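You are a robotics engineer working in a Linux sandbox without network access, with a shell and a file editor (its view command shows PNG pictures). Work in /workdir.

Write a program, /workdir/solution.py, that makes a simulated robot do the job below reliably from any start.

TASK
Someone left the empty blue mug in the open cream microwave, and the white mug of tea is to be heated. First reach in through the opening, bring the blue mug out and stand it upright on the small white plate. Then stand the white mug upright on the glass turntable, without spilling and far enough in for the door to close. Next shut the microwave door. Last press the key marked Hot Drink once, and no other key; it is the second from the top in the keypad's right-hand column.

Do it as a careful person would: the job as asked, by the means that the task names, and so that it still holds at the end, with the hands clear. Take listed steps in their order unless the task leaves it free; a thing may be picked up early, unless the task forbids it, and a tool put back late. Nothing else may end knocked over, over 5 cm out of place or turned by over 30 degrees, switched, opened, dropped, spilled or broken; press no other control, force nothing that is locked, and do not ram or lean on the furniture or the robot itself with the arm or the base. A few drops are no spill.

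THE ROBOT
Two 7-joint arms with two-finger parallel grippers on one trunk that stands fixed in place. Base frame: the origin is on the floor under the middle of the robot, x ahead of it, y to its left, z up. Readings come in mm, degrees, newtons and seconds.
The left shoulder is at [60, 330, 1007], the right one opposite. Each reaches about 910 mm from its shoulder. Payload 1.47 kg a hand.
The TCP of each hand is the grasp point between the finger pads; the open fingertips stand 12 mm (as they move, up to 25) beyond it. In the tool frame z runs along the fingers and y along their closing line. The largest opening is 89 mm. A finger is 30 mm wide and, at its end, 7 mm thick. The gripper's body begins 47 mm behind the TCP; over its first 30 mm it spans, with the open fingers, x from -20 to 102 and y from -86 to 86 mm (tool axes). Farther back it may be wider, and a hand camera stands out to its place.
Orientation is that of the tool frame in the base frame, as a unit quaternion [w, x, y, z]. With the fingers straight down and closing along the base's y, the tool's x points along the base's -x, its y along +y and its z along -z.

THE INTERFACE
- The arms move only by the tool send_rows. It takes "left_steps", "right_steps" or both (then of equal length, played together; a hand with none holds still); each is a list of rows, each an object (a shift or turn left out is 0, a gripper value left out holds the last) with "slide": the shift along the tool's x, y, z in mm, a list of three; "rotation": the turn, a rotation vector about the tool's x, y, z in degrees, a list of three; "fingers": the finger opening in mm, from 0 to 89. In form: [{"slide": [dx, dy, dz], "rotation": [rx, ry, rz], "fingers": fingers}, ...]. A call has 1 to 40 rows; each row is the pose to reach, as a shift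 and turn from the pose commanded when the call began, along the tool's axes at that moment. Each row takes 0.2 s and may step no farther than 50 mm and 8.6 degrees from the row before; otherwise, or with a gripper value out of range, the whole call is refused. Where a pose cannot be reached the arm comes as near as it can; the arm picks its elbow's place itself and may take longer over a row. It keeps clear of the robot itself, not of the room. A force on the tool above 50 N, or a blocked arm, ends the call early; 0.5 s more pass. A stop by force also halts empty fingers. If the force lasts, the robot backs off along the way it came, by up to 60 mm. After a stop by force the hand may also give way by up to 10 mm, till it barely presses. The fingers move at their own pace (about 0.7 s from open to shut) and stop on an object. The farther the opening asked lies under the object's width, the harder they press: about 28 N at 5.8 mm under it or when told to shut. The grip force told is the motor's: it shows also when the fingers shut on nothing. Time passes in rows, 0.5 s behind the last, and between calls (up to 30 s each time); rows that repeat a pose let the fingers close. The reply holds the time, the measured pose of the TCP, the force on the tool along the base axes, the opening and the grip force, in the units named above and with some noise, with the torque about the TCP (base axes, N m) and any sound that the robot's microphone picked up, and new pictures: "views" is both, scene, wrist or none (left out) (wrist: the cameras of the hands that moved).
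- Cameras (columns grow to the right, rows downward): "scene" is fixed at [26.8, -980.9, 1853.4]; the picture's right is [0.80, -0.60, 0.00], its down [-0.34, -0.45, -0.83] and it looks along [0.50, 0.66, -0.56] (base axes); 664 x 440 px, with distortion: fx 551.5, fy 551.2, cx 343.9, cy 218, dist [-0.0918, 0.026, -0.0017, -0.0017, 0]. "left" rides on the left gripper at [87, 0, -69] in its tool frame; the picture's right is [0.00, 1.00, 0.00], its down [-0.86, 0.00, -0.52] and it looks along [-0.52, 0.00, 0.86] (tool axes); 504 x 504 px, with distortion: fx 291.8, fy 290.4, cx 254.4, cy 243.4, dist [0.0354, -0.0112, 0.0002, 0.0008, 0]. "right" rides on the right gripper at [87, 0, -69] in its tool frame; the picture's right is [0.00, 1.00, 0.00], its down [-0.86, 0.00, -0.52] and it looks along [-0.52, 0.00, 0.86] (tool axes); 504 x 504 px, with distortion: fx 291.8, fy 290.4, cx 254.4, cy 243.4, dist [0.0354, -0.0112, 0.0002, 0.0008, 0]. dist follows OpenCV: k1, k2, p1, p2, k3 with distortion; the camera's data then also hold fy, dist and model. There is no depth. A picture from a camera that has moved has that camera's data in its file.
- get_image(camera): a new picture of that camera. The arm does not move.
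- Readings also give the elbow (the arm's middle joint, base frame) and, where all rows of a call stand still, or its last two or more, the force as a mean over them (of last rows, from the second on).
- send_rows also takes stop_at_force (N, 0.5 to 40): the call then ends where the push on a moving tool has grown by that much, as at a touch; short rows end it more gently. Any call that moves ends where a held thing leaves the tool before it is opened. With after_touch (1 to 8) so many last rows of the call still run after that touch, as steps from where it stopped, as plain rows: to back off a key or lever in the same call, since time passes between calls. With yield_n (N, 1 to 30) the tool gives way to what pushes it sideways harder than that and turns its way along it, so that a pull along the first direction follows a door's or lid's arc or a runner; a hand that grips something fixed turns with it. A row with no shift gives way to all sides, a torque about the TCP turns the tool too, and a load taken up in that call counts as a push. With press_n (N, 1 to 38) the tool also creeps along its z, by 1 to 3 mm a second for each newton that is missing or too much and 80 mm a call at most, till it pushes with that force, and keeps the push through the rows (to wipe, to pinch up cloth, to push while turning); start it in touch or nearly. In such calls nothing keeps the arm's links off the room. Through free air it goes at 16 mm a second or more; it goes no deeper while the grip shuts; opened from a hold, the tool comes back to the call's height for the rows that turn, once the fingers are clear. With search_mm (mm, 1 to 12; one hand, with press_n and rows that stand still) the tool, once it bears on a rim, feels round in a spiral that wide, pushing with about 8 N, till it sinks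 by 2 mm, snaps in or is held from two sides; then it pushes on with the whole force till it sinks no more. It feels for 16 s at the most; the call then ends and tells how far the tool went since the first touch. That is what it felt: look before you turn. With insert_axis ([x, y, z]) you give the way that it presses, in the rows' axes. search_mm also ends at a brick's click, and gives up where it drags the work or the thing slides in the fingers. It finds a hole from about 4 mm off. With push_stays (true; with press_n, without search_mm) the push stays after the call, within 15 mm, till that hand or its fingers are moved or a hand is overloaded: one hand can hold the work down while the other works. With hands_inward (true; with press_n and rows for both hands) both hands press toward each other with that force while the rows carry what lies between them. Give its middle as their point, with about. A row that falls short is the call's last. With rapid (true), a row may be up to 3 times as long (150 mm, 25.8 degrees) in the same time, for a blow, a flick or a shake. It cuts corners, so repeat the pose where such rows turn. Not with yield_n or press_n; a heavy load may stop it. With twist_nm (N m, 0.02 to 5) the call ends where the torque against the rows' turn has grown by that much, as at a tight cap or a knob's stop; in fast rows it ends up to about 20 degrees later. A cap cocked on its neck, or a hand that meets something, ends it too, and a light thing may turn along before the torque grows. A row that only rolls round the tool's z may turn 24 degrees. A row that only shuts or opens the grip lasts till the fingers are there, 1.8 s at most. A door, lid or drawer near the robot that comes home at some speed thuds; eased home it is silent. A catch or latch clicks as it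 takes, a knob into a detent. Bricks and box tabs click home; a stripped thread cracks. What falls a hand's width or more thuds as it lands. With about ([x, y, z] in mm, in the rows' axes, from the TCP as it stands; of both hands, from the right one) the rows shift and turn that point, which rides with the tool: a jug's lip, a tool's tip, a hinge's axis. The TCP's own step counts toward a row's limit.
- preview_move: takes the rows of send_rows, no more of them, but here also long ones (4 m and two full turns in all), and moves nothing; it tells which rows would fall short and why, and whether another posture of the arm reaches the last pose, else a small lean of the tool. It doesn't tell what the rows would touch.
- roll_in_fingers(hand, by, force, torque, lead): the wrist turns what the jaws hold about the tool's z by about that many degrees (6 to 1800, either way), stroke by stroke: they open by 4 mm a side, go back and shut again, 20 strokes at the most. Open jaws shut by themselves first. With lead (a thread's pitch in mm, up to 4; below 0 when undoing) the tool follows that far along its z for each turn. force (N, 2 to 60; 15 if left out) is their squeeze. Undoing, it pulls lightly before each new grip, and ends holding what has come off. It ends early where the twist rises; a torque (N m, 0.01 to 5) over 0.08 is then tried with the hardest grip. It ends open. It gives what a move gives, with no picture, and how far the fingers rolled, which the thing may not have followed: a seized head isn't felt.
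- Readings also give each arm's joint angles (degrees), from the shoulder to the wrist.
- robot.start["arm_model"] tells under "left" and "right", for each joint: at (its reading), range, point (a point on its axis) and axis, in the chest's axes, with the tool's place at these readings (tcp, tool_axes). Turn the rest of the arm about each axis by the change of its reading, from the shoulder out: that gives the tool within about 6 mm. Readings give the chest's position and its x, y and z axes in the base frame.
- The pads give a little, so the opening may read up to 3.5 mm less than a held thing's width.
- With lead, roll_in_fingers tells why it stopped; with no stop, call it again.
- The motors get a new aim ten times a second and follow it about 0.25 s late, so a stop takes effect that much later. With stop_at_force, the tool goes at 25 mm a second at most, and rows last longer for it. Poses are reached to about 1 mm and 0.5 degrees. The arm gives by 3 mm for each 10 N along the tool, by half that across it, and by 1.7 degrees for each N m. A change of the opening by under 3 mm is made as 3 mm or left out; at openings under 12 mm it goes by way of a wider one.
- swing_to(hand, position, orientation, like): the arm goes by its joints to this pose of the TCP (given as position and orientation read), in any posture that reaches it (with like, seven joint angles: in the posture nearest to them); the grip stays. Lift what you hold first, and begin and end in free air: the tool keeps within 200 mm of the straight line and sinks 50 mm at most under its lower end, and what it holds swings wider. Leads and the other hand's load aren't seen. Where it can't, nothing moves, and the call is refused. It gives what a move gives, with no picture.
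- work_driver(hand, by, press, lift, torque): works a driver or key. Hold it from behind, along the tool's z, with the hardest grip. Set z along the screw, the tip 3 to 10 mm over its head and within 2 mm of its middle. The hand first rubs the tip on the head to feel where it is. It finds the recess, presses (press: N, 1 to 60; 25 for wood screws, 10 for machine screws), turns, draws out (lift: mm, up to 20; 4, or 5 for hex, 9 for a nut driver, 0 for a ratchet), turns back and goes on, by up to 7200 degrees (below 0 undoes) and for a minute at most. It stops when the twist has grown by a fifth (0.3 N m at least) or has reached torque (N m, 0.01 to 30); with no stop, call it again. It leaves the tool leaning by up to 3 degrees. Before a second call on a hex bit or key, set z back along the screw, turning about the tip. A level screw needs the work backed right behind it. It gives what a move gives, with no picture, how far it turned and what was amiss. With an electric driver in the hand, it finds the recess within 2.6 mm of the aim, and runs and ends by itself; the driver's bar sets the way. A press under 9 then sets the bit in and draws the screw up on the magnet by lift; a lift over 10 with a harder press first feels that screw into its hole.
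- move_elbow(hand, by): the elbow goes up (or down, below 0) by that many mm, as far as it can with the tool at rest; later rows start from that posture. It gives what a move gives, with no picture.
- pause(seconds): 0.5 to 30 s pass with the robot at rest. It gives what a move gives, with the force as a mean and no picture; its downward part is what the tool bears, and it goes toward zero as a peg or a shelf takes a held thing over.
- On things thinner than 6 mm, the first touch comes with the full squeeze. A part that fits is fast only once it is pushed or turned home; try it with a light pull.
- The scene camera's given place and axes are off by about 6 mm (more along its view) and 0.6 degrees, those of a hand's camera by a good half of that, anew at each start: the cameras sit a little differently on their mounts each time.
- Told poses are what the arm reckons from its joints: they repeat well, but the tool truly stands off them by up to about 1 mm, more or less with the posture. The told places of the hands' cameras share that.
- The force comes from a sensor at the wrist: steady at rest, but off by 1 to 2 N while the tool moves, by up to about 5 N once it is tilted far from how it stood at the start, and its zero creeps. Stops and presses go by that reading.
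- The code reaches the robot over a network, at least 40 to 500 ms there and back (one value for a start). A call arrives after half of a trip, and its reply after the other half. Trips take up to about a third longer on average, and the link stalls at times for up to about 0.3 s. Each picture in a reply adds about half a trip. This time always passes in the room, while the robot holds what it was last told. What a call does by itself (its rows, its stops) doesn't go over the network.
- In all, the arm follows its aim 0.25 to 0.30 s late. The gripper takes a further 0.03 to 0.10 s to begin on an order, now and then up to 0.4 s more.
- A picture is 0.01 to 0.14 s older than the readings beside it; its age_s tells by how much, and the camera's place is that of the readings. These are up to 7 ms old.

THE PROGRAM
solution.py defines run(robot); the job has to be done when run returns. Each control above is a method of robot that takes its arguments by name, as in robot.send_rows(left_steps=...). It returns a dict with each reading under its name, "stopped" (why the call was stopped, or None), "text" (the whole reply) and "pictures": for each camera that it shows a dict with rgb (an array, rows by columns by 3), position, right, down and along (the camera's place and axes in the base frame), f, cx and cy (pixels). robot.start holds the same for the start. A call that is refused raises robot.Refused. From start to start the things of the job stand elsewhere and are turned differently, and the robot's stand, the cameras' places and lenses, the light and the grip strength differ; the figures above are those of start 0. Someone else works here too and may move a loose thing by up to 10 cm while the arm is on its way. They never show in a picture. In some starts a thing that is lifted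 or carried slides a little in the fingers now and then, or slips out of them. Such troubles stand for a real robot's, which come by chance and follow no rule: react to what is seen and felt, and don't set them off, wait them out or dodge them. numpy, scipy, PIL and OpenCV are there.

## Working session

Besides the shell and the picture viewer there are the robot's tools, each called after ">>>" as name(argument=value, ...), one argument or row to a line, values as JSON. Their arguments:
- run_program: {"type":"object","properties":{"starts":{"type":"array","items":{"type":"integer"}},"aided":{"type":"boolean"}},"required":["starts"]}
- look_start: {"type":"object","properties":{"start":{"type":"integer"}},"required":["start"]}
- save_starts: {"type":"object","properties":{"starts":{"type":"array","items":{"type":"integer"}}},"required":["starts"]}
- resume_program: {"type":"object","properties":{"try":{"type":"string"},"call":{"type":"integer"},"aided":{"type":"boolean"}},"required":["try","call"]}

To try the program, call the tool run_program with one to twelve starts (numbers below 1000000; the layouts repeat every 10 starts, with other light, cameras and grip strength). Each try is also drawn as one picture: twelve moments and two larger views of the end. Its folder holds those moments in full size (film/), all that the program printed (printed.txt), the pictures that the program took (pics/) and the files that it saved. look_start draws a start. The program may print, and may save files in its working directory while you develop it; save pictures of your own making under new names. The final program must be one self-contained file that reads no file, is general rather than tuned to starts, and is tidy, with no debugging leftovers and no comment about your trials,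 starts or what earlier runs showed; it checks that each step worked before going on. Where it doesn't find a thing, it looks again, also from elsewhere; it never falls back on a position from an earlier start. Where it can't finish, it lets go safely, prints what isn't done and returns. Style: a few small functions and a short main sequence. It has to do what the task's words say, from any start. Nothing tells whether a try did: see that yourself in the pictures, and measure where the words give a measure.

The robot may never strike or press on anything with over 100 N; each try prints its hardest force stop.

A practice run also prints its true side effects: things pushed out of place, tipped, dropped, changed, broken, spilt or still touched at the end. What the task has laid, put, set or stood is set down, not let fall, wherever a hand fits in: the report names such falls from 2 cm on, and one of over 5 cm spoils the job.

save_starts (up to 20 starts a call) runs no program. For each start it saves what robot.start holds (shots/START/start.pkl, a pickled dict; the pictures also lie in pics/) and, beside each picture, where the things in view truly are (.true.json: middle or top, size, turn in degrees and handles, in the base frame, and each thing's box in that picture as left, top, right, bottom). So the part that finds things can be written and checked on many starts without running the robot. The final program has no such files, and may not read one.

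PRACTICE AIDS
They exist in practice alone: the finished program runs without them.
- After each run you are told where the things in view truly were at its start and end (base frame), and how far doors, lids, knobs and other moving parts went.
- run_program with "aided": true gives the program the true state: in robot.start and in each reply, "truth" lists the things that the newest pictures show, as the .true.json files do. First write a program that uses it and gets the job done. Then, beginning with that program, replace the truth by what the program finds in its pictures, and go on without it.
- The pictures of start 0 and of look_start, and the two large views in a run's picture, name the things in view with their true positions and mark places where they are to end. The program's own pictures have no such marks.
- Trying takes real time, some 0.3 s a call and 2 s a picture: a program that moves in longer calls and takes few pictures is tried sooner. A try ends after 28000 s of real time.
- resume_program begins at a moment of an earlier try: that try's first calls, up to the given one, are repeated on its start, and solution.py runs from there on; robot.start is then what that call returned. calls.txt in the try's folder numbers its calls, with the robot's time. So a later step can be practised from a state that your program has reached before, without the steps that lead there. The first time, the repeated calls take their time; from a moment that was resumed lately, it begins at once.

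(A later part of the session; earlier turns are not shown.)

```bash
cd /workdir; cat src/1_geom.py src/4_plan.py
```

```text
"""Swap the mugs in the microwave, shut its door and press Hot Drink.

Things are found by fitting their outlines to the edges in the hand cameras'
pictures. Once the microwave is found, everything is reckoned in its frame:
origin on the floor under the hinge, x into the oven, y to the left (mm, degrees).
"""
from collections import namedtuple
from itertools import product

import cv2
import numpy as np
from scipy.spatial.transform import Rotation, Slerp

COUNTER, TURNTABLE = 870, 948           # heights that a mug stands on
PLATE_WELL, PLATE_RIM, PLATE_RADIUS = 9, 20, 100
MUG_RADIUS, MUG_HEIGHT = 40, 95
OPEN, TIP = 89, 25                      # full opening; shut fingertips beyond the TCP
NAIL = (13, 0, TIP, 1)                  # their upper edge, in the tool frame
READY = np.array([0, -45, 0, 110, 0, 58, 0.])   # joints: hand high and drawn in
ROOMY = [(-80, -55, 0, 40, -150, -80, -170), (80, 70, 0, 145, 150, 100, 170)]   # joints: from, to

# Solids to keep off: x from, to; y from, to; z from, to; radius added all round.
FURNITURE = [
    (-200, 400, -600, 90, 0, COUNTER, 0),           # counter
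    (-450, 400, -2000, -590, 0, COUNTER, 0),        # its deeper part
    (-170, 400, -2000, -930, 0, 1000, 0),           # groceries
    (380, 500, -2000, 90, 0, 2500, 0),              # wall
    (-90, 400, -800, 90, 1420, 2500, 0),            # wall cupboard
    (-200, 400, 85, 800, 0, 2500, 0),               # tall cupboard
    (-20, 320, -500, -395, COUNTER, 1185, 0),       # microwave: keypad block
    (15, 320, -395, -365, COUNTER, 1185, 0),        # right wall
    (15, 320, -365, 0, COUNTER, 937, 0),            # floor
    (20, 320, -365, 0, 1155, 1185, 0),              # roof
    (10, 320, -22, 22, COUNTER, 1185, 0),           # left wall
    (160, 160, -192, -192, 0, TURNTABLE + 2, 128),  # turntable
]
DOOR_OPEN = [(-395, 10, -22, 22, 895, 1185, 0), (-390, -372, -45, 0, 955, 1120, 0)]     # with hooks
DOOR_SHUT = [(-20, 20, -395, 0, 895, 1185, 0)]
UNSEEN = [(300, 2000, -2000, 2000, 0, 1185, 0)]     # in the robot's frame, until the oven is found
# Balls that cover the hand: x, y, z in the tool frame, radius.
HAND = np.array([(0, 45, -5, 20), (0, -45, -5, 20), (0, 60, -55, 28), (0, -60, -55, 28),
                 (2, 22, -88, 38), (2, -22, -88, 38), (91, 0, -86, 20), (0, 0, -140, 48),
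                 (0, 0, -200, 45), (0, 0, -255, 52)], float)


class Trouble(Exception):
    """A step did not work."""


# ---------------------------------------------------------------- geometry

def xyz(*parts):
    return np.stack(np.broadcast_arrays(*parts), -1).astype(float)


def combinations(*choices):
    return [grid.ravel() for grid in np.meshgrid(*choices, indexing="ij")]


def unit(vectors):
    return vectors / (np.linalg.norm(vectors, axis=-1, keepdims=True) + 1e-9)


def frame(position, yaw=0, pitch=0, roll=0):
    """4 x 4 pose, or an array of them."""
    position, angles = np.broadcast_arrays(position, xyz(yaw, pitch, roll))
    pose = np.tile(np.eye(4), position.shape[:-1] + (1, 1))
    turn = Rotation.from_euler("ZYX", np.array(angles).reshape(-1, 3), degrees=True)
    pose[..., :3, :3] = turn.as_matrix().reshape(position.shape + (3,))
    pose[..., :3, 3] = position
    return pose


def pointing(target, yaw, pitch, distance=0):
    """Tool pose, camera uppermost, that points at the target from a distance."""
    return frame(target, yaw, pitch) @ frame(xyz(-distance, 0, 0), 180, -90)


def heading(vector):
    return np.degrees(np.arctan2(vector[..., 1], vector[..., 0]))


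def placed(poses, points):
    """The same points under each of N poses."""
    flat = points.reshape(-1, 3) @ poses[:, :3, :3].swapaxes(1, 2) + poses[:, None, :3, 3]
    return flat.reshape((len(poses),) + points.shape)


def between(start, end, step, turn=6):
    """Evenly spaced poses after start, up to and including end."""
    turns = Rotation.from_matrix([start[:3, :3], end[:3, :3]])
    shift = end[:3, 3] - start[:3, 3]
    angle = np.degrees((turns[0].inv() * turns[1]).magnitude())
    count = int(max(np.linalg.norm(shift) / step, angle / turn)) + 1
    share = np.arange(1, count + 1) / count
    poses = frame(start[:3, 3] + share[:, None] * shift)
    poses[:, :3, :3] = Slerp([0, 1], turns)(share).as_matrix()
    return poses


def stretches(poses, postures):
    """A long way in runs of a few poses, each with the posture that it ends in."""
    runs = np.array_split(np.arange(len(poses)), len(poses) // 9 + 1)
    return [(poses[run], postures[run[-1]]) for run in runs]


def clearance(centres, radii, solids):
    """Smallest gap between each set of balls and the solids."""
    solids = np.array(solids, float)
    centres = centres[..., None, :]
    out = np.maximum(solids[:, 0:6:2] - centres, centres - solids[:, 1:6:2]).clip(0)
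    aside = (np.hypot(out[..., 0], out[..., 1]) - solids[:, 6]).clip(0)
    return (np.hypot(aside, out[..., 2]).min(-1) - radii).min(-1)



# ---------------------------------------------------------------- planning

Hold = namedtuple("Hold", "arm bend grasp")     # grasp: the tool's pose in the mug's frame
UP = frame((0, 0, 15))                          # from standing to hovering
MUG_BALLS = np.vstack([ring(30, 22, 8)[:, 0], ring(30, 80, 8)[:, 0], (62, 0, 45)])   # of radius 22


def grasps():
    """Tool poses on a mug: round its body, and by the upper bend of its handle."""
    from_above = pointing((0, 0, 74), *combinations((145, 180, 215, -35, 0, 35), (55, 72, 90)))
    yaw, pitch, height = combinations((-35, 0, 35), (4, 10), (44, 51))
    from_the_side = pointing(xyz(0, 0, height), yaw, pitch, 2)
    pitch = np.array([0, 5, 10, 15, 20, 35])
    pinches = pointing(xyz(72 - pitch / 15, 0, 57.3 + 0.42 * pitch), 180, pitch)
    return np.vstack([from_above, from_the_side, pinches])


def by_handle(grasp):
    return grasp[..., 0, 3] > MUG_RADIUS


def in_oven(points):
    return (points[..., 0] > -40) & (points[..., 1] > -380)


def drawn_back(tools):
    """Where the open hand waits before and after a grasp: clear of the mug and out of the oven."""
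    depth = np.where(in_oven(tools[..., 3]), tools[..., 0, 3], 0)
    return tools @ frame(xyz(0, 0, -np.maximum(75, depth)))


def on_plate(mug):
    return mug[2, 3] == COUNTER + PLATE_WELL


def apart(poses, pose):
    """How far a mug has to go between poses, counting its turn too."""
    return np.linalg.norm((poses - pose) * (60, 0, 0, 1), axis=(-2, -1))


def post(centre, top, radius, bottom=0):
    """An upright cylinder as a solid."""
    return (centre[0], centre[0], centre[1], centre[1], bottom, top, radius)


def way_out(place, front, veer):
    """Corners (x, y, z, yaw) from a place up over the turntable's lip and out of the oven."""
    x, y, _, yaw = place
    if not in_oven(place):
        return [place]
    return [place, (min(x, 84), y, TURNTABLE + 24, yaw), (min(x, 45), y, TURNTABLE + 40, yaw),
            (min(x, front), min(y, -210) if veer else y, TURNTABLE + 40, yaw + veer)]


def ways(start, end):
    """The corners of ways for a hovering mug to go from one pose to another, the lowest first."""
    a, b = (np.r_[pose[:3, 3], heading(pose[:, 0])] for pose in (start, end))
    short = (b[3] - a[3] + 180) % 360 - 180
    for heights, turn, door, detour in product(
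            [(18, 18), (44, 44), (66, 66), (90, 90), (118, 44), (118, 118), (150, 44), (150, 150)],
            (short, short - 360 * np.sign(short)),
            [(-88, 0), (-120, 0), (-75, 25), (-75, -25)], (False, True)):
        b[3] = a[3] + turn
        out, into = way_out(a, *door), way_out(b, *door)[::-1]
        cruise = np.linspace(out[-1], into[0], 3)
        cruise[:, 2] = COUNTER + np.repeat(heights, (2, 1))
        if detour:
            cruise[1, :2] = door[0], -560       # round the microwave's corner
        yield np.array([*out, *cruise, *into])


def route(hold, start, end, solids):
    """Stretches that carry the mug upright from start to end, or None."""
    arm, options = hold.arm, np.array(list(ways(start, end)))
    spots, index = np.unique(options.reshape(-1, 4), axis=0, return_inverse=True)
    strains = arm.strain(arm.solve(frame(spots[:, :3], spots[:, 3]) @ hold.grasp, hold.bend), solids)
    strains = strains[index].reshape(len(options), -1)
    limit = min(14, max(strains[0, [0, -1]]) + 4)
    for corners in options[strains.max(1) < limit]:
        counts = np.ceil(np.linalg.norm(np.diff(corners, axis=0) / (18, 18, 18, 6), axis=1))
        way = np.vstack([corners[0]] + [np.linspace(p, q, int(n) + 1)[1:]
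                                        for p, q, n in zip(corners, corners[1:], counts)])
        mugs = frame(way[:, :3], way[:, 3])
        gaps = clearance(placed(mugs[:-1], MUG_BALLS), 22, solids)
        if (gaps < np.minimum(8, gaps[0] - 1 + np.arange(len(gaps)))).any():
            continue
        postures = arm.solve(mugs @ hold.grasp, hold.bend)
        if abs(np.diff(postures, axis=0)).max() < 25 and arm.strain(postures, solids).max() < limit:
            return stretches(mugs @ hold.grasp, postures)
    return None


def efforts(arms, places, solids, handle_cost):
    """Every hold, and what it costs to pick up or set down the mug with it at each place."""
    shapes, holds, table = grasps(), [], []
    poses = (places @ shapes[:, None]).reshape(-1, 4, 4)
    for arm in arms:
        for bend in (-1, 1):
            strain = np.zeros(len(poses))
            for stage in (poses, UP @ poses, drawn_back(poses)):
                left = np.isfinite(strain)
                if left.any():
                    strain[left] += arm.strain(arm.solve(stage[left], bend), solids) / 2
            holds += [Hold(arm, bend, grasp) for grasp in shapes]
            table.append(strain.reshape(len(shapes), -1) + handle_cost * by_handle(shapes[:, None]))
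    return holds, np.vstack(table) + 2.5


def next_move(arms, mug, goals, relays, solids, handle_cost):
    """A hold, its skew, and where to take the mug: to a goal, or to a relay for a better hold.

    Fingers that close on the handle turn the mug square, so they may come at it a little askew.
    """
    skews = np.array([0, -10, 10, -20, 20])
    places = np.vstack([mug @ frame((0, 0, 0), skews), goals, relays])
    holds, effort = efforts(arms, places, solids, handle_cost)
    effort[:, :len(skews)] += handle_cost * abs(skews) / 3
    for _ in range(150):
        to_go = np.repeat([np.inf, 0, np.inf], [len(skews), len(goals), len(relays)])
        for _ in range(3):
            to_go = np.minimum(to_go, (effort + (effort + to_go).min(1, keepdims=True)).min(0))
        here = first = to_go[:len(skews)].argmin()
        if np.isinf(to_go[first]):
            break
        moves = []
        while to_go[here] > 0:
            total = effort[:, [here]] + effort + to_go + apart(places, places[here]) / 500
            hold, there = np.unravel_index(total.argmin(), total.shape)
            if not route(holds[hold], UP @ places[here], UP @ places[there], solids):
                effort[hold, [here, there]] += 0.5, 1.5
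                NOTE("no route", holds[hold].arm.side, hold, places[here][:3, 3], places[there][:3, 3])
                break
            here = there
            moves.append((holds[hold], skews[first], places[there]))
        else:
            return moves[0]
    raise Trouble("no way found to move the mug")


def door_sweep(arm, solids):
    """Tool poses and postures that lead the fingertips round behind the door's top edge."""
    angles, options = np.linspace(103, 6, 40), []
    for radius, pitch, turn in zip(*combinations((320, 280, 240), (50, 62, 74), (-25, 0))):
        tips = placed(frame((0, 0, 0), -angles), np.array([-35, -radius, 1158]))
        poses = pointing(tips, heading(tips - arm.shoulder()) + turn * angles / 90,
                         np.interp(angles, (6, 60), (35, pitch)), TIP)
        postures = arm.solve(poses, 1)
        options.append((arm.strain(postures, solids).max() - radius / 100, poses, postures))
    strain, poses, postures = min(options, key=lambda option: option[0])
    if np.isinf(strain):
        raise Trouble("the door is out of reach")
    return poses, postures
```

```bash
cd /workdir; cat src/2_see.py src/devlog.py; cat tr.sh sm.sh ctx.sh; ls
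```

```text
# ---------------------------------------------------------------- seeing

class View:
    """An undistorted picture and its edges, placed in the working frame."""

    def __init__(self, picture, base, shift=0):
        self.axes = np.array([picture[k] for k in ("right", "down", "along")]) @ base[:3, :3].T
        self.eye = base[:3] @ np.r_[picture["position"], 1] + shift
        self.lens = np.array([[picture["f"], 0, picture["cx"]],
                              [0, picture.get("fy", picture["f"]), picture["cy"]], [0, 0, 1]])
        self.rgb = cv2.undistort(np.float32(picture["rgb"]), self.lens,
                                 np.array(picture.get("dist", np.zeros(5)), float))
        smooth = cv2.GaussianBlur(self.rgb, (0, 0), 1)
        slope = cv2.Sobel(smooth, -1, 1, 0) + 1j * cv2.Sobel(smooth, -1, 0, 1)
        slope = 8 * np.take_along_axis(slope, abs(slope).argmax(2)[..., None], 2)[..., 0]
        ridge = cv2.Canny(np.int16(slope.real), np.int16(slope.imag), 80, 160, L2gradient=True)
        way = np.exp(2j * np.angle(slope)) * (ridge > 0) * abs(slope) / (abs(slope) + 100)
        self.edges = np.float32(np.dstack([way.real, way.imag]))

    def project(self, points):
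        """Pixels as complex numbers, column + row * j."""
        seen = (points - self.eye) @ (self.lens @ self.axes).T
        return (seen[..., 0] + 1j * seen[..., 1]) / np.maximum(seen[..., 2], 1e-3)

    def ignore(self, points):
        """Wipe out the edges of a thing that these points enclose."""
        pixels = self.project(points)
        corners = np.int32(xyz(pixels.real, pixels.imag).clip(-3000, 3000))
        cv2.fillConvexPoly(self.edges, cv2.convexHull(corners), 0)

    def support(self, strokes, blur):
        """For each stroke: near 1 if an edge runs along it, near 0 if not; NaN ones are hidden."""
        ends = self.project(np.nan_to_num(strokes))
        way = np.exp(2j * np.angle(ends[..., 1] - ends[..., 0]))
        edges = sample(cv2.GaussianBlur(self.edges, (0, 0), blur), ends.mean(-1))
        match = -2.5 * blur * (edges[..., 0] * way.real + edges[..., 1] * way.imag)
        return np.where(np.isnan(strokes[..., 0].sum(-1)), 0.3, match.clip(-1, 1))


def sample(image, pixels):
    return cv2.remap(image, np.float32(pixels.real), np.float32(pixels.imag), cv2.INTER_LINEAR)


def fit(outline, views, guess, spread, tries=2000, pull=0):
    """The parameters near the guess whose outline best meets the edges, and their score."""
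    def score(trials, blur):
        return (np.mean([v.support(outline(trials, v.eye), blur).mean(1) for v in views], 0)
                - pull * np.linalg.norm(trials - guess, axis=1))

    random, spread = np.random.default_rng(0), np.array(spread, float)
    trials = guess + spread * random.uniform(-1, 1, (tries, len(spread)))
    scatter = 1.5 * spread / tries ** (1 / np.count_nonzero(spread))
    for blur in (4, 4, 3, 3, 2, 2, 1.5, 1.5, 1.2, 1.2, 1.2, 1.2):
        parts = np.array_split(trials, len(trials) // 2000 + 1)
        scores = np.concatenate([score(part, blur) for part in parts])
        best = trials[np.argsort(-scores)[:int(10 * blur)]]
        trials = np.vstack([best, random.normal(np.repeat(best, 20, 0), scatter)])
        scatter *= 0.75
    return best[0], scores.max()


def chain(points):
    """Strokes from each point to the next."""
    return np.stack([points[..., :-1, :], points[..., 1:, :]], -2)


def lines(*specs):
    """Strokes along straight lines, each given as start, end and number of strokes."""
    return np.vstack([chain(np.linspace(start, end, count + 1)) for start, end, count in specs])


def arc(radius, height, angles):
    return xyz(radius * np.cos(angles), radius * np.sin(angles), height)


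def ring(radius, height, count):
    return chain(arc(radius, height, np.linspace(0, 2 * np.pi, count + 1)))


def panel(x, left, right, low, high, across, up):
    """Strokes round a rectangle on the microwave's front."""
    a, b, c, d = (x, left, low), (x, right, low), (x, right, high), (x, left, high)
    return lines((a, b, across), (b, c, up), (c, d, across), (d, a, up))


FINGER = lines(((10, 44.4, 12), (-10, 44.4, 12), 10), ((-15, 44.4, 7), (-15, 44.4, -20), 14),
               ((15, 51.4, 8), (15, 51.4, -2), 5), ((14, 45.4, 11), (14, 50.4, 11), 3))
FINGERS = np.vstack([FINGER, FINGER * (1, -1, 1)])

KEY = np.array([-15.5, -468, 1068.5])   # Hot Drink: right-hand column, under Reheat
DISPLAY = panel(-15, -412, -479.5, 1118.5, 1149.5, 10, 6)
KEYPAD = np.vstack([DISPLAY, panel(-15, -457.5, -478.5, 1085, 1103, 3, 3),
                    panel(-15, -456.5, -480, 1061, 1076, 3, 3)])
OVEN = np.vstack([
    DISPLAY, panel(21, -378, -386, 1094.5, 1116.5, 1, 3), panel(21, -378, -386, 961, 983, 1, 3),
    lines(((17, -20, 1174), (17, -380, 1174), 8), ((21, -20, 1157), (21, -380, 1157), 8),
          ((20, -30, 932.5), (20, -350, 932.5), 10), ((14, -20, 892), (14, -380, 892), 10),
          ((-15.5, -405, 909), (-15.5, -485, 909), 5), ((19, -17, 940), (19, -17, 1140), 6),
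          ((24, -367, 950), (24, -367, 1140), 8), ((-12, -398, 920), (-12, -398, 1160), 10),
          ((-15, -489, 920), (-15, -489, 1160), 8))])
PLATE = ring(PLATE_RADIUS, PLATE_RIM - 1, 48)
RIM = np.vstack([ring(MUG_RADIUS, MUG_HEIGHT - 1, 20), ring(36.3, MUG_HEIGHT - 1, 20)])
HANDLE = xyz([45, 52.5, 61.5, 69.5, 72.5, 68.5, 61.5, 53, 45], 0,
             [79.5, 80.5, 76.5, 67.5, 55, 43, 32.5, 23, 18.5])


def rigid(strokes):
    """Outline of a fixed shape under trials of x, y, z, yaw."""
    return lambda trials, eye: placed(frame(trials[:, :3], trials[:, 3]), strokes)


def mug_outline(poses, eye, handle=True):
    """Rim, sides, foot and handle of a mug at N poses, as seen from the eye."""
    eye = placed(np.linalg.inv(poses), eye)
    facing, aside = np.radians(heading(eye))[:, None], np.hypot(eye[:, :1], eye[:, 1:2])
    half = np.arccos(MUG_RADIUS / np.where(aside > 55, aside, np.nan))
    parts = [np.tile(RIM, (len(eye), 1, 1, 1)),
             chain(arc(37.5, 2, facing + half * np.linspace(-0.8, 0.8, 9)))]
    parts += [chain(arc(np.linspace(37.7, 39.7, 9), np.linspace(20, 88, 9), facing + side * half))
              for side in (-1, 1)]
    if handle:
        sight = unit(eye[:, None] - HANDLE)
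        across = unit(np.cross(np.gradient(HANDLE, axis=0), sight))
        across *= np.hypot(3.5, 6.3 * across[..., 1:2])
        for distance in (15, 35, 60, 90):
            x, y, z = np.moveaxis(HANDLE + distance * sight, -1, 0)
            across[(np.hypot(x, y) < MUG_RADIUS) & (z < MUG_HEIGHT + 10)] = np.nan
        parts += [chain(HANDLE + side * across) for side in (-1, 1)]
    return np.hstack(parts) @ poses[:, None, :3, :3].swapaxes(2, 3) + poses[:, None, None, :3, 3]


def looks_blue(view, feet):
    """Whether a mug at each of N places would have blue on it, seen from the side or from above."""
    red, green, blue = np.moveaxis(cv2.blur(view.rgb, (2, 2)), -1, 0)
    tinted = cv2.dilate(np.float32(blue > 1.25 * np.maximum(1.15 * red, green) + 4), np.ones((9, 9)))
    wall = arc(MUG_RADIUS, *combinations((60, 90), np.radians(range(0, 360, 30))))
    return sample(tinted, view.project(feet[:, None] + wall)).mean(1) > 0.1


def refine_mug(view, mug, turn):
    """The mug's pose (x along its handle) if it stands about where it is thought to, else None."""
    def outline(trials, eye):
        return mug_outline(frame(trials[:, :3], trials[:, 3]), eye)

    found = np.r_[mug[:3, 3], heading(mug[:, 0])]
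    for spread in ((10, 10, 0, 0), (0, 0, 0, turn), (3, 3, 3, min(turn, 4))):
        found, score = fit(outline, [view], found, spread, 200)
    if score > 0.39 and abs(found[2] - mug[2, 3]) < 8:
        return frame(np.r_[found[:2], mug[2, 3]], found[3])
    return None


def held_mug(view, mug, tool):
    """The pose of the mug in the hand, which may have slid or swung between the pads."""
    def slips(trials):
        return tool @ frame(trials[:, :3], 0, trials[:, 3]) @ np.linalg.inv(tool)

    def outline(trials, eye):
        return placed(slips(trials), strokes)

    strokes = mug_outline(mug[None], view.eye)[0]
    strokes = strokes[np.isfinite(strokes).all((1, 2))]
    fits = [fit(outline, [view], np.zeros(4), (size, 2, size, size), 150 * size, 0.004)
            for size in (5, 18)]
    return slips(max(fits, key=lambda result: result[1])[0][None])[0] @ mug


def search_mug(view, colour, centre, reach):
    """The pose of an upright mug of that colour near the centre, or None."""
    def outline(feet, eye):
        fits = looks_blue(view, feet) == (colour == "blue")
        return mug_outline(frame(feet), eye, handle=False) + 1e4 * ~fits[:, None, None, None]

    foot, score = fit(outline, [view], centre, (reach, reach, 0), reach ** 2 // 8)
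    return refine_mug(view, frame(foot), 180) if score > 0.4 else None


def search_plate(view, centre, reach, enough=0.5):
    """The middle of the plate's well, or None."""
    found, score = fit(rigid(PLATE), [view], np.r_[centre[:2], COUNTER, 0], (reach, reach, 0, 0),
                       reach ** 2 // 10 + 100)
    return np.r_[found[:2], COUNTER + PLATE_WELL] if score > enough else None


def search_oven(view):
    """The robot's pose in the microwave's frame, sought over the floor in front of it, or None."""
    def outline(stands, eye):
        return placed(np.linalg.inv(frame(stands[:, :3], stands[:, 3])), OVEN)

    stand, score = fit(outline, [view], (-750, -430, 0, 0), (200, 270, 0, 65), 100000)
    return frame(stand[:3], stand[3]) if score > 0.42 else None


def display_lit(view):
    spots = xyz(KEY[0], *combinations(range(-462, -416), range(1123, 1146)))
    red, green, _ = sample(view.rgb, view.project(spots[None]))[0].T
    return np.mean(green > 1.3 * red + 25) > 0.03

import pickle, time
np.set_printoptions(precision=1, suppress=True, linewidth=200)
class Spy:
    def __init__(s, r):
        s._r=r; s.start=r.start; s.Refused=r.Refused; s.log=[]; s.last=r.start; s.f=open('trace.txt','w'); s.n=0; s.seen=set()
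    def note(s,*a): print(*a,file=s.f,flush=True)
    def __getattr__(s, name):
        fn=getattr(s._r,name)
        def call(**k):
            s.n+=1
            try: r=fn(**k)
            except Exception as e:
                s.note(s.n,name,'REFUSED',e); raise
            if name=='get_image':
                p=dict(r['pictures'][k['camera']]); p.update(cam=k['camera'],truth=r.get('truth'),n=s.n,read={a:b for a,b in s.last.items() if a not in('pictures','truth','text')})
                s.log.append(p); T=[(t['name'][0],*map(int,t['centre']),int(t['yaw']),t['tilt']) for t in r.get('truth') or [] if t['name'] in('mug','side plate')]; s.note(s.n,'PIC',len(s.log)-1,k['camera'][0],*[t for t in T if t not in s.seen]); s.seen|=set(T)
            elif name=='preview_move': s.note(s.n,name,r['text'][:200])
            else:
                s.last=r; h=k.get('hand') or ('left' if 'left_steps' in k else 'right')
                extra=[l for l in r['text'].split('\n') if not l.startswith(('left','right','chest','time'))]
                s.note(s.n,name[:5],h[0],r['time'],np.round(r[h+'_position']).astype(int),np.round(r[h+'_joint angles']).astype(int),'F',np.array(r[h+'_contact_force']),'w',r[h+'_gripper_width'],r[h+'_grasp_force'],' '.join(extra).replace(' hand): the force on the tool changed by as much as was asked',' TOUCH').replace('(the readings are from after the stop); the commanded pose is now the measured one','')[:250])
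            return r
        return call
_run=run
def run(robot):
    global SPY
    SPY=Spy(robot)
    try: _run(SPY)
    finally: pickle.dump(dict(start=robot.start,log=SPY.log),open('log.pkl','wb'))
def NOTE(*a): SPY.note('   #',*a)
_fit=fit
def fit(outline,views,guess,spread,*a,**k):
    r=_fit(outline,views,guess,spread,*a,**k)
    import sys
    if tuple(spread)!=(10,10,0,0) and spread[0]: NOTE('fit',sys._getframe(1).f_code.co_name,r[0],round(r[1],2))
    return r
sed 's/  */ /g; s/stopped in row \([0-9]*\) ([a-z]* TOUCH/touch\1/; s/\[ /[/g; s/stops so far: [0-9]*//' /workdir/runs/$1/trace.txt | cut -c1-${2:-170}
bash /workdir/tr.sh $1 200 | grep -E "plan|hang|leant|no route|REFUS|heard|left the|limit" | sed 's/.*# no route.*/./; s/^\([0-9]*\) s.* w [0-9.]* [0-9.]*/<\1>/; s/; the commanded.*//; s/\.0000*[0-9]*//; s/\.9999*[0-9]*//' | tr '\n' ' ' | sed 's/# plan/\n/g; s/# hang//g; s/  */ /g'; echo
# ctx.sh RUN pattern before after
bash /workdir/tr.sh $1 260 | grep -v "no route" | grep -v "fit held" | sed 's/; the commanded.*//' | grep -m${5:-1} -B$3 -A$4 -E "$2" | cut -c1-170
build.sh
cov.py
ctx.sh
data.py
dev.py
ed.py
fake.py
fing.py
fk.sh
gaps.py
hv.py
lib0.py
m1.py
m2.py
m3.py
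m4.py
pics
plantest.py
pt.py
runs
set5.pkl
shots
sm.sh
solution.py
src
start0
t.py
t1.py
t2.py
t3.py
t4.py
t5.py
t6.py
t7.py
t8.py
tab.py
tr.sh
vis.py
viz
why.py
```

```bash
cd /workdir; ls runs | tail -12; for r in $(ls runs | grep '^020'); do echo "== $r"; bash tr.sh $r 200 | grep -E "# lit|click" | sed 's/.*w [0-9.]* [0-9.]*//' | tr '\n' ' '; echo; done; cat /tmp/p1.txt | cut -c1-120
```

```text
017_start28
017_start29
018_start19
019_start19
020_start30
020_start31
020_start33
020_start35
020_start36
020_start37
020_start38
020_start39
== 020_start30
 heard: click touch28; the commanded pose now lies on the row's line, as far along as the tool got heard: click  # lit False True 
== 020_start31
 heard: click touch28; the commanded pose now lies on the row's line, as far along as the tool got heard: click  # lit False True 
== 020_start33
 heard: click touch29; the commanded pose now lies on the row's line, as far along as the tool got heard: click  # lit False True 
== 020_start35
 heard: click touch26; the commanded pose now lies on the row's line, as far along as the tool got heard: click  # lit False True 
== 020_start36
 head pan, tilt: [18.1, 39.8] heard: click touch28; the commanded pose now lies on the row's line, as far along as t head pan, tilt: [18.1, 39.8] heard: click  # lit False True 
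== 020_start37
 heard: click touch29; the commanded pose now lies on the row's line, as far along as the tool got heard: click  # lit False True 
== 020_start38
 heard: click touch28; the commanded pose now lies on the row's line, as far along as the tool got heard: click  # lit False True 
== 020_start39
 heard: click touch28; the commanded pose now lies on the row's line, as far along as the tool got heard: click  # lit False True 
1 0 white[-115. -652.] -109 bLp15 bRb72 (1)wRb90 (1)wLb10h44 
1 1 white[ -94. -655.] 129 bLp15 bRb72 (1)wRb90 (1)wLb10h44 
1 2 white[-128. -543.] 74 bLp15 bRb55 (2)wRb72 (1)wLb10h44 
1 3 white[-155. -640.] 153 bLp15 bRb55 (1)wRb90 (1)wLb10h44 
1 4 white[ -87. -680.] 154 bLp15 bRb72 (1)wRb90 (1)wLb10h44 
1 5 white[ -65. -705.] 74 (1)bLp5 (1)bRp35 wRb90 wLb10h51 
1 6 white[-147. -545.] -136 bRp20 wRb72 wLb10h44 
1 7 white[ -78. -571.] 148 bLp10 bRp20 (4)wRb55 wLb10h51 
1 8 white[ -70. -541.] 70 bLp20 (1)wLb10h44 
1 9 white[ -46. -553.] -91 bRp15 (2)wRb55 (1)wLb10h44 
2 0 plate[  58. -707.] -117 bLp15 bRb72 (1)wRb90 (1)wLb10h44 
2 1 plate[ 104. -791.] 127 bLp15 bRb72 (1)wRb90 (1)wLb10h44 
2 2 plate[  91. -717.] 82 bLp15 bRb72 (2)wRb90 (1)wLb10h44 
2 3 plate[  29. -800.] 143 bLp15 bRb55 (1)wRb90 (1)wLb10h44 
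2 4 plate[ 113. -735.] 149 bLp15 bRb72 (3)wRb90 (1)wLb10h44 
2 5 plate[ 207. -664.] 78 bLp10 bRp35 wRb72 wLb10h51 
2 6 plate[ 214. -702.] -126 bRp10 bRb55 wRb55 wLb10h44 
2 7 plate[ 137. -746.] 147 bLp10 bRp20 wRb72 wLb10h51 
2 8 plate[ 139. -826.] 69 bLp20 (6)wLb10h44 
```

```bash
cd /workdir; cat pt.py why.py ed.py fk.sh; nproc
```

```text
# planner-only coverage: python pt.py layouts seeds [code]
__name__='x'; exec(open('plantest.py').read())
exec(open('fake.py').read().split('TURN=0')[0].split('\n',2)[2]); TURN=12
cnt=0
def NOTE(*a):
    global cnt; cnt+=1
if len(sys.argv)>3: exec(sys.argv[3])
def play(k):
    global cnt
    def bring(c,goals,handle_cost):
        global cnt
        for i in range(5):
            if np.linalg.norm((goals()-k.mugs[c])[:,:3,3],axis=1).min()<18: return
            cnt=0; h,s,p=next_move(k.arms,k.mugs[c],goals(),k.relays(c),k.solids(c),handle_cost)
            print('(%d)'%cnt if cnt else '',c[0],h.arm.side[0].upper(),'p' if by_handle(h.grasp) else 'b',round(np.degrees(np.arcsin(-h.grasp[2,2]))),'s%d'%s if s else '','h%d'%h.grasp[2,3] if h.grasp[2,3]<55 else '',sep='',end=' ')
            k.mugs[c]=p
        raise Trouble('loop')
    k.bring=bring
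    try: k.blue_to_plate(); (k.white_to_turntable if k.full else int)()
    except Trouble as e: print('FAIL',cnt,e,end='')
    print(flush=True)
for seed in eval(sys.argv[2]):
  for n in map(int,sys.argv[1]):
    F=Fake(n,seed); F.k.full=seed%3!=0 or not seed; print(seed,n,F.what,round(heading(F.k.mugs['white' if seed%3 else 'blue'][:,0])),end=' '); play(F.k)
__name__='x'; exec(open('plantest.py').read())
def explain(hold,a,b,S):
    out=[]
    for corners in list(ways(a,b))[::3]:
        counts = np.ceil(np.linalg.norm(np.diff(corners, axis=0) / (18, 18, 18, 6), axis=1))
        way = np.vstack([corners[0]] + [np.linspace(p, q, int(n) + 1)[1:] for p, q, n in zip(corners, corners[1:], counts)]); mugs = frame(way[:, :3], way[:, 3])
        g=clearance(placed(mugs,MUG_BALLS),22,S)[1:-1].min(initial=8)
        if g<8: continue
        Q=hold.arm.solve(mugs@hold.grasp,hold.bend); s=hold.arm.strain(Q,S); i=s.argmax(); q=np.nan_to_num(Q[i]); G=[hold.arm.room(q[None],[x])[0] for x in S]
        out.append((s[i],np.isinf(s).sum(),s[[0,-1]].round(1).tolist(),i,len(s),mugs[i,:3,3].round().tolist(),q.round().tolist(),int(np.argmin(G)),round(min(G)),np.abs(np.diff(Q,axis=0)).max().round()))
    return min(out) if out else 'hull'
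_route=route; N=0
def route(h,a,b,S):
    global N
    r=_route(h,a,b,S)
    if not r:
        N+=1
        if N%int(sys.argv[3])==1 or sys.argv[3]=='1': print(h.arm.side,h.bend,h.grasp[:3,3].round(),round(heading(a[:,0])),b[:3,3].round(),round(heading(b[:,0])),*explain(h,a,b,S))
    if N>17: sys.exit()
    return r
k=setup(int(sys.argv[1])); c='blue'; exec(sys.argv[2])
def bring(c,goals,handle_cost):
    h,s,p=next_move(k.arms,k.mugs[c],goals(),k.relays(c),k.solids(c),handle_cost); print(h.arm.side,h.bend,h.grasp[:3,3],s,p[:3,3],heading(p[:,0]))
k.bring=bring; (k.blue_to_plate if c=='blue' else k.white_to_turntable)()
def sub(f,a,b,end=None):
    s=open(f).read(); i=s.index(a); j=s.index(end,i) if end else i+len(a)
    open(f,'w').write(s[:i]+b+s[j:])
G,S,A,P,J=['src/%s.py'%n for n in('1_geom','2_see','3_arm','4_plan','5_job')]
export OMP_NUM_THREADS=1; cd /workdir; (python fake.py "$1" "$3" "${4:-pass}" > /tmp/a.txt 2>&1 & python fake.py "$2" "$3" "${4:-pass}" > /tmp/b.txt 2>&1; wait); cat /tmp/a.txt /tmp/b.txt | sed 's/  */ /g; s/\[ /[/g'
2
```

```bash
cd /workdir; pkill -f pt.py; cat gaps.py; python gaps.py 020_start35 | tail -15; bash tr.sh 020_start35 150 | grep -v "fit held" | grep -A32 "plan white left" | grep -v PIC; bash ctx.sh 020_start37 REFUSED 6 4
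```

```text
__name__='x'; exec(open('plantest.py').read()); import re
d=sys.argv[1]; k=setup(int(d.split('start')[1])%10); last={}
for l in open(f'runs/{d}/trace.txt'):
    if '# door' in l and len(sys.argv)<3: stop=4
    m=re.match(r'(\d+) (\w+) ([lr]) \S+ \[(.*?)\] \[(.*?)\]',l)
    if m:
        q=np.array(m[5].split(),float); a=k.arms[m[3]=='r']; Q=np.linspace(last.get(m[3],q),q,10); last[m[3]]=q
        g=a.room(Q,DOOR_OPEN).min(),a.room(Q,FURNITURE).min()
        if g[0]<25 or g[1]<12: print(m[1],m[2],m[3],m[4],q,np.round(g))
        if 'stop' in dir():
            stop-=1
            if stop<0: break
154 send_ l  907  210 1014 [ 29.  66. -26.  55.  59. -19. -29.] [45.  8.]
155 swing l  907  210 1015 [ 21.  70.  -5.  38.  78. -24. -68.] [19. 12.]
157 send_ l  907  210 1002 [ 17.  69.   5.  42.  64. -28. -63.] [ 8. 17.]
158 send_ l  907  210 1002 [ 17.  69.   5.  42.  65. -28. -63.] [ 8. 22.]
159 send_ l  786  199 1022 [  4.  42.  25.  97.  39. -51. -41.] [-1. 24.]
161 swing l  758  155 1140 [  9.  24.  19. 103.  41. -37. -33.] [20. 31.]
170 send_ l  464  509 1177 [-35. -30.   1. 125.  30.  56. -50.] [12. 84.]
171 send_ l  446  414 1177 [-32. -41.   5. 132.  32.  59. -49.] [-20.  84.]
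172 send_ l  463  308 1178 [-26. -42.  13. 131.  36.  59. -45.] [-19. 115.]
173 swing l  463  308 1177 [ -5. -40.   0. 133.  22.  53. -34.] [  2. 144.]
 # plan white left -1 0 [-1.6 1.1 51.3] [0.8 -0.6 -0.2] [125. -192. 948.] 40.0
125 swing r 242.7 [646 -156 1018] [29 19 -9 88 -14 64 60] F [0. 0. -0.6] w 88.3 0.1 
126 swing r 244.7 [625 -206 1132] [25 3 -9 94 -10 62 45] F [0.2 -0.1 -0.6] w 88.3 0.0 
127 swing r 246.0 [576 -258 1236] [16 -13 -5 100 -7 60 30] F [0.2 -0.2 -0.2] w 88.3 0.1 
128 swing r 247.2 [507 -299 1323] [7 -29 -2 105 -3 59 15] F [-0.3 0. 0. ] w 88.3 0.0 
129 swing r 248.6 [420 -324 1388] [1 -45 0 111 0 58 0] F [0.1 -0.3 -0.1] w 88.3 0.0 
130 swing r 250.4 [417 -330 1396] [0 -45 0 110 0 58 0] F [-0.1 0. 0.2] w 88.3 0.0 
131 swing l 253.1 [520 102 1192] [24 -25 1 127 15 28 -1] F [-0.6 0.1 0.4] w 88.8 0.1 
132 swing l 254.5 [426 -43 945] [50 -4 0 144 30 -1 -3] F [-0.4 0.7 0.3] w 88.8 0.1 
133 swing l 255.8 [513 -78 955] [47 12 1 133 25 -18 -4] F [-0.5 -0.2 0.6] w 88.8 0.0 
134 swing l 257.1 [573 -108 952] [45 28 1 122 18 -37 -5] F [-0.6 0.6 0.2] w 88.8 0.1 
135 swing l 258.6 [607 -126 935] [23 48 28 109 13 -58 -26] F [-0.6 0.6 0.7] w 88.8 0.0 
136 swing l 260.8 [606 -126 935] [43 44 1 111 11 -55 -5] F [-0.6 0.8 0.1] w 88.8 0.1 
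 # fit refine_mug [-112.8 -570.1 870.7 0.1] 0.6
138 send_ l 262.8 [610 -125 934] [43 45 0 110 10 -55 -5] F [-0.7 0.1 0.6] w 88.8 0.0 
139 send_ l 266.5 [670 -168 922] [42 56 0 89 10 -45 -6] F [-0.9 0.5 0.2] w 88.8 0.0 
140 send_ l 268.1 [669 -168 923] [42 56 0 89 10 -46 -6] F [-2.3 1.6 4. ] w 78.4 28.3 
141 send_ l 270.3 [670 -168 936] [43 54 0 90 11 -44 -6] F [-0.8 0.3 -3.2] w 78.4 27.8 
 # hang [0.5 0.3 -1.2] 0.3
143 send_ l 274.1 [668 -73 938] [41 46 -2 105 18 -52 -7] F [-0.8 0.3 -3.2] w 78.4 27.7 
 # hang [1. 0.1 -1.2] 0.4
145 send_ l 277.0 [665 53 940] [38 40 -5 119 26 -59 -6] F [-0.6 0.3 -3.3] w 78.4 27.8 
 # hang [0.8 0.1 -1.1] 0.3
147 send_ l 280.0 [662 178 939] [33 36 -8 128 30 -64 -4] F [-0.9 0. -3.3] w 78.4 27.8 
 # hang [0.9 -0.3 -1.7] 0.6
149 send_ l 283.0 [662 209 1040] [35 19 -10 131 37 -53 -15] F [-0.9 0.5 -2.9] w 78.4 28.1 
150 swing l 284.1 [662 209 1040] [28 19 -3 130 38 -54 -18] F [-1.1 0. -3.2] w 78.4 27.6 
138 send_ l 307.1 [663 -162 922] [83 82 -64 92 24 -36 50] F [-0.4 -0.3 -0.1] w 88.9 0.0 
139 send_ l 309.1 [663 -162 922] [83 82 -64 92 24 -36 50] F [-0.5 -0.1 -0.2] w 78.4 28.1 
140 send_ l 310.8 [664 -162 936] [83 79 -64 93 22 -36 50] F [-0.3 -0.5 -4. ] w 78.4 27.7 
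141 PIC 32 l ('m', 673, -179, 932, -61, 0)
 # hang [-0.4 -0.5 0.5] 0.6
142 send_ l 315.8 [673 -52 939] [85 76 -65 109 23 -40 50] F [-0.2 -0.2 -3.8] w 78.4 27.3 
143 swing_to REFUSED it found no way there; nothing moved
144 send_ l 322.2 [663 -162 936] [83 79 -64 93 21 -36 50] F [-0.6 -0.1 -3.8] w 78.4 27.6 
145 send_ l 324.7 [663 -163 922] [83 81 -64 92 23 -36 50] F [-0.1 -0.5 -2.3] w 78.4 27.6 touch8
146 send_ l 326.1 [663 -163 922] [83 81 -64 92 23 -36 50] F [-0.1 -0.6 -0.2] w 88.9 0.0 
147 send_ l 328.4 [595 -131 927] [94 74 -62 112 24 -44 48] F [-0.3 -0.4 0. ] w 88.9 0.1 
```

```bash
cd /workdir; cat fake.py plantest.py
```

```text
__name__='x'; exec(open('plantest.py').read())
import warnings; warnings.simplefilter('error',RuntimeWarning)
class Fake:
    class Refused(Exception): pass
    def __init__(s,n,seed):
        k=setup(n); s.k=k; s.start=k.robot.start; s.r=dict(s.start); s.r['stopped']=None; s.A={a.side:a for a in k.arms}; s.held=None; s.t=0; s.gap=(99,); s.hops=0; s.doorphase=False; s.what=''
        rg=np.random.default_rng(seed*10+n)
        if seed:
            while True:
                w=['blue','white','plate'][seed%3]; a=rg.uniform(0,6.3); d=rg.uniform(40,100)*np.array([np.cos(a),np.sin(a),0])
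                if w=='plate':
                    p=k.plate+d
                    if p[0]<275 and -830<p[1]<-612 and np.hypot(*(p-k.mugs['white'][:3,3])[:2])>185: k.plate=p; break
                else:
                    m=frame(d)@k.mugs[w]@frame((0,0,0),rg.uniform(-1,1)*TURN); p=m[:3,3]
                    if w=='blue' and np.hypot(p[0]-160,p[1]+192)<85 or w=='white' and (p[0]>-155 or p[1]<-635) and clearance(placed(m[None],MUG_BALLS+[0,0,3]),22,k.solids(w))>1: k.mugs[w]=m; break
            s.what=f'{w}{p[:2].round()}'
    def set(s,h,q):
        a=s.A[h]; P=a.links(q[None])[1][0]; T=np.linalg.inv(a.base)@P
        s.r=dict(s.r); s.r[h+'_joint angles']=q; s.r[h+'_position']=T[:3,3]; s.r[h+'_orientation']=np.roll(Rotation.from_matrix(T[:3,:3]).as_quat(),1)
        near=min(s.k.mugs,key=lambda c:np.linalg.norm(s.k.mugs[c][:3,3]+[0,0,60]-P[:3,3]))
        S=s.k.solids('door' if s.doorphase else near if np.linalg.norm(s.k.mugs[near][:3,3]+[0,0,60]-P[:3,3])<125 else None)
        if not(s.doorphase and P[1,3]<-400 and P[0,3]>-60): s.gap=min(s.gap,(round(a.room(q[None],S)[0]),h,str(P[:3,3].round())))
        if s.held and s.held[0]==h: s.k.mugs[s.held[1]]=P@s.held[2]
        return P,near
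    def swing_to(s,hand,like,**k):
        q0=np.array(s.r[hand+'_joint angles']); s.t+=1+abs(q0-like)[:6].max()/45; s.hops+=1
        for q in np.linspace(q0,like,8): s.set(hand,q)
        s.r['stopped']=None; return s.r
    def pause(s,**k): return s.r
    def send_rows(s,**k):
        h='left' if 'left_steps' in k else 'right'; a=s.A[h]; q=np.array(s.r[h+'_joint angles']); P0,near=s.set(h,q); s.t+=.8; P=P0; s.r['stopped']=None; s.r['text']='click beep'
        for row in k[h+'_steps']:
            if 'fingers' in row:
                G=np.linalg.inv(P0)@s.k.mugs[near]; w=row['fingers']; s.t+=.6; s.held=None
                if w==0 and np.linalg.norm(G[:3,3])<110: s.held=(h,near,G); w=13.6 if by_handle(np.linalg.inv(G)) else 77
                s.r[h+'_gripper_width']=w; continue
            T=frame(row['slide']); T[:3,:3]=Rotation.from_rotvec(row['rotation'],degrees=True).as_matrix(); T=P0@T
            d=np.linalg.norm((T-P)[:3,3]); s.t+=max(.2,d/25*('stop_at_force' in k))
            for _ in range(3):
                L,tool=a.links(q[None]); ax=np.einsum('jab,jb->ja',L[:,0,:3,:3],a.axes); pt=np.einsum('jab,jb->ja',L[:,0,:3,:],np.c_[a.points,np.ones(7)])
                J=np.hstack([np.cross(ax,tool[0,:3,3]-pt)/300,ax]).T
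                q=(q+np.degrees(J.T@np.linalg.solve(J@J.T+1e-4*np.eye(6),np.r_[(T-tool[0])[:3,3]/300,Rotation.from_matrix(T[:3,:3]@tool[0,:3,:3].T).as_rotvec()]))).clip(*a.limits)
            P,_=s.set(h,q)
            if np.linalg.norm((T-P)[:3,3])>5: print('SHORT',end=' ')
            if s.held and s.k.mugs[s.held[1]][2,3]<s.k.ground(s.k.mugs[s.held[1]][:3,3])[2]-1 or s.doorphase and (P@(13,0,25,1))[0]>(-14 if P[1,3]<-400 else -19): s.r['stopped']='the force on the tool changed'; break
        return s.r
TURN=0
def up(m): return frame(F.k.ground(m[:3,3]),heading(m[:,0]))
Arm.look=lambda a:a; Arm.ignore=lambda a,p:0
def fit(o,v,g,sp,*a): return np.array(g,float),.9
def search_oven(v): return F.k.arms[0].base
def search_plate(v,*a,**k): return F.k.plate
def search_mug(v,c,*a): return up(F.k.mugs[c])
def refine_mug(v,m,t): return up(min(F.k.mugs.values(),key=lambda x:apart(x,m)))
def display_lit(v): return True
def held_mug(v,m,t): return m
def NOTE(*a):
    if a[0]=='plan': print(a[1][0]+a[2][0].upper(),'p' if a[5][0]>40 else 'b',round(np.degrees(np.arcsin(-a[6][2]))),'s%d'%a[4] if a[4] else '',a[7][:2].astype(int),sep='',end=' ')
    if a[0]=='no route': print('.',end='')
    if a[0]=='door': F.doorphase=True
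if len(sys.argv)>3: exec(sys.argv[3])
for seed in eval(sys.argv[2]):
  for n in map(int,sys.argv[1]):
    F=Fake(n,seed); t=time.time(); print(n,F.what,end=' '); run(F); print('gap',*F.gap,'t',round(F.t),'hops',F.hops,'cpu',round(time.time()-t),flush=True)
import glob,pickle,time,sys
for f in sorted(glob.glob('src/[1-9]_*.py')): exec(open(f).read())
np.set_printoptions(precision=1,suppress=True,linewidth=200)
H={0:(734,451),1:(684,501),2:(684,501),4:(684,501),9:(684,501),3:(784,501),5:(784,401),7:(784,401),6:(684,401),8:(271,838)}
W=[(552,-201,-118,796,-323),(523,-188,126,763,-216),(552,-119,81,801,-256),(610,-171,142,830,-226),(543,-115,148,756,-203),(746,-202,77,961,-299),(580,-130,-127,943,-307),(656,-118,146,931,-291),(565,324,113,915,371),(574,-90,-97,935,-266)]
def NOTE(*a): print('.',end='')
class R:
    Refused=KeyError
def setup(n):
    r=R(); r.start=pickle.load(open(f'shots/{n}/start.pkl','rb')); k=Kitchen(r)
    B=np.linalg.inv(frame((*H[n],0),44.3 if n==8 else -.7))
    for a in k.arms: a.base=B
    w=W[n]; k.mugs={'white':B@frame((*w[:2],870),w[2])@frame((-18,0,0)),'blue':frame((98,-199,948),-160)}
    k.plate=(B@(*w[3:],879,1))[:3]; return k
def sim(k,c,goals,tag=''):
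    for i in range(4):
        if np.linalg.norm((goals-k.mugs[c])[:,:3,3],axis=1).min()<10: return True
        t=time.time()
        try: h,p=next_move(k.arms,k.mugs[c],goals,k.relays(c),k.solids(c),.5 if c=='blue' else 6)
        except Trouble as e: print(tag,e); return False
        P,Q=route(h,UP@k.mugs[c],UP@p,k.solids(c))[:2]; S=k.solids(c)
        print(tag,c,h.arm.side,h.bend,'hand' if h.grasp[0,3]>10 else 'body%d'%heading(h.grasp[:,0]),round(np.degrees(np.arcsin(-h.grasp[2,2]))),p[:3,3].round(),round(heading(p[:,0])),'rows',len(P),'top',round(P[:,2,3].max()-h.grasp[2,3]),'strain',h.arm.strain(Q,S)[[0,-1]],round(h.arm.strain(Q,S).max(),1),'gap',round(h.arm.room(Q,S).min()),round(time.time()-t),'s',flush=True)
        k.mugs[c]=p
if __name__=='__main__':
  for n in map(int,sys.argv[1]):
    k=setup(n)
    sim(k,'blue',frame(k.plate,np.arange(0,360,10)),n)
    sim(k,'white',frame((125,-192,TURNTABLE),np.arange(0,360,10)),n)
```

```bash
cd /workdir; bash tr.sh 020_start37 110 | grep -E "^1(2[89]|3[0-7]|4[89]|5[0-6]) " | grep -v PIC; echo;  bash tr.sh 020_start35 110 | grep -E "^1(5[1-9]|6[0-3]) " | grep -v PIC; grep -l move_elbow runs/*/calls.txt | head -3
```

```text
128 swing l 287.3 [497 201 1308] [14 -34 0 118 9 42 -1] F [-0.2 -0.8 0. ] w 88.9 0.2 
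129 swing l 288.8 [512 68 1200] [28 -23 1 126 18 27 -2] F [0.1 -0.5 0.3] w 88.9 0.0 
130 swing l 290.3 [470 -37 1076] [42 -13 1 134 27 12 -3] F [-0.1 -0.3 -0.2] w 88.9 0.1 
131 swing l 291.8 [393 -90 948] [50 -2 7 142 35 -4 -3] F [-0.1 0.2 -0.6] w 88.9 0.1 
132 swing l 293.4 [488 -123 956] [52 16 4 129 34 -24 -8] F [-0.4 -0.2 -0.3] w 88.9 0.1 
133 swing l 295.0 [558 -137 949] [52 34 1 117 31 -44 -9] F [-0.1 -0.4 -0.2] w 88.9 0.1 
134 swing l 298.4 [593 -132 927] [102 98 -86 115 2 -39 95] F [-0.1 -0.5 0. ] w 88.9 0.1 
135 swing l 300.5 [593 -131 928] [95 75 -64 113 23 -44 51] F [-0.4 -0.4 -0.3] w 88.9 0.1 
137 send_ l 303.1 [596 -130 926] [95 76 -64 112 23 -44 51] F [-0.4 -0.4 -0.1] w 88.9 0.0 
149 swing l 343.7 [581 -136 932] [93 59 -54 114 26 -38 40] F [-0.1 -0.4 0. ] w 88.9 0.0 
150 swing l 346.0 [547 -158 940] [95 48 -50 117 23 -30 41] F [-0.3 -0.3 -0.4] w 88.9 0.1 
151 swing l 347.4 [495 -190 965] [93 33 -40 119 27 -24 31] F [-0.4 -0.5 -0.4] w 88.9 0.0 
152 swing l 349.0 [538 -184 1074] [78 25 -26 111 37 -28 18] F [-0.4 -0.7 0.3] w 88.9 0.0 
153 swing l 351.3 [575 -138 1206] [64 18 -11 103 46 -33 7] F [-0.1 -0.1 0. ] w 88.9 0.0 
154 swing l 352.8 [586 -54 1346] [51 10 0 96 54 -38 -3] F [0.2 0.2 -0.5] w 88.9 0.0 
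155 swing l 355.1 [615 -95 1212] [51 23 0 99 45 -46 -6] F [-0.2 -0.4 -0.4] w 88.9 0.1 
156 swing l 356.6 [619 -122 1070] [52 37 -2 102 37 -55 -8] F [-0.3 -0.3 -0.3] w 88.9 0.1 

152 send_ l 290.7 [794 209 1039] [24 38 -5 99 38 -41 -23] F [-0.8 0.3 -3.2] w 78.4 27.9 
154 send_ l 296.7 [907 210 1014] [29 66 -26 55 59 -19 -29] F [-0.6 0.3 -3.1] w 78.4 27.7 
155 swing l 298.4 [907 210 1015] [21 70 -5 38 78 -24 -68] F [-0.8 0. -3.4] w 78.4 27.6 
157 send_ l 301.4 [907 210 1002] [17 69 5 42 64 -28 -63] F [-0.8 0.6 -1.4] w 78.1 27.8 touch8; the commanded p
158 send_ l 303.3 [907 210 1002] [17 69 5 42 65 -28 -63] F [-0.7 0.2 0.6] w 88.8 0.1 
159 send_ l 305.9 [786 199 1022] [4 42 25 97 39 -51 -41] F [-0.7 0.5 0.5] w 88.8 0.0 
161 swing l 309.8 [758 155 1140] [9 24 19 103 41 -37 -33] F [-0.7 0.1 0.4] w 88.8 0.0 
162 swing l 311.1 [698 127 1244] [7 7 22 108 43 -23 -29] F [-0.4 0.5 0.2] w 88.8 0.0 
163 swing l 312.4 [616 116 1327] [10 -11 17 114 46 -8 -22] F [-0.7 0.5 0.3] w 88.8 0.2 
```

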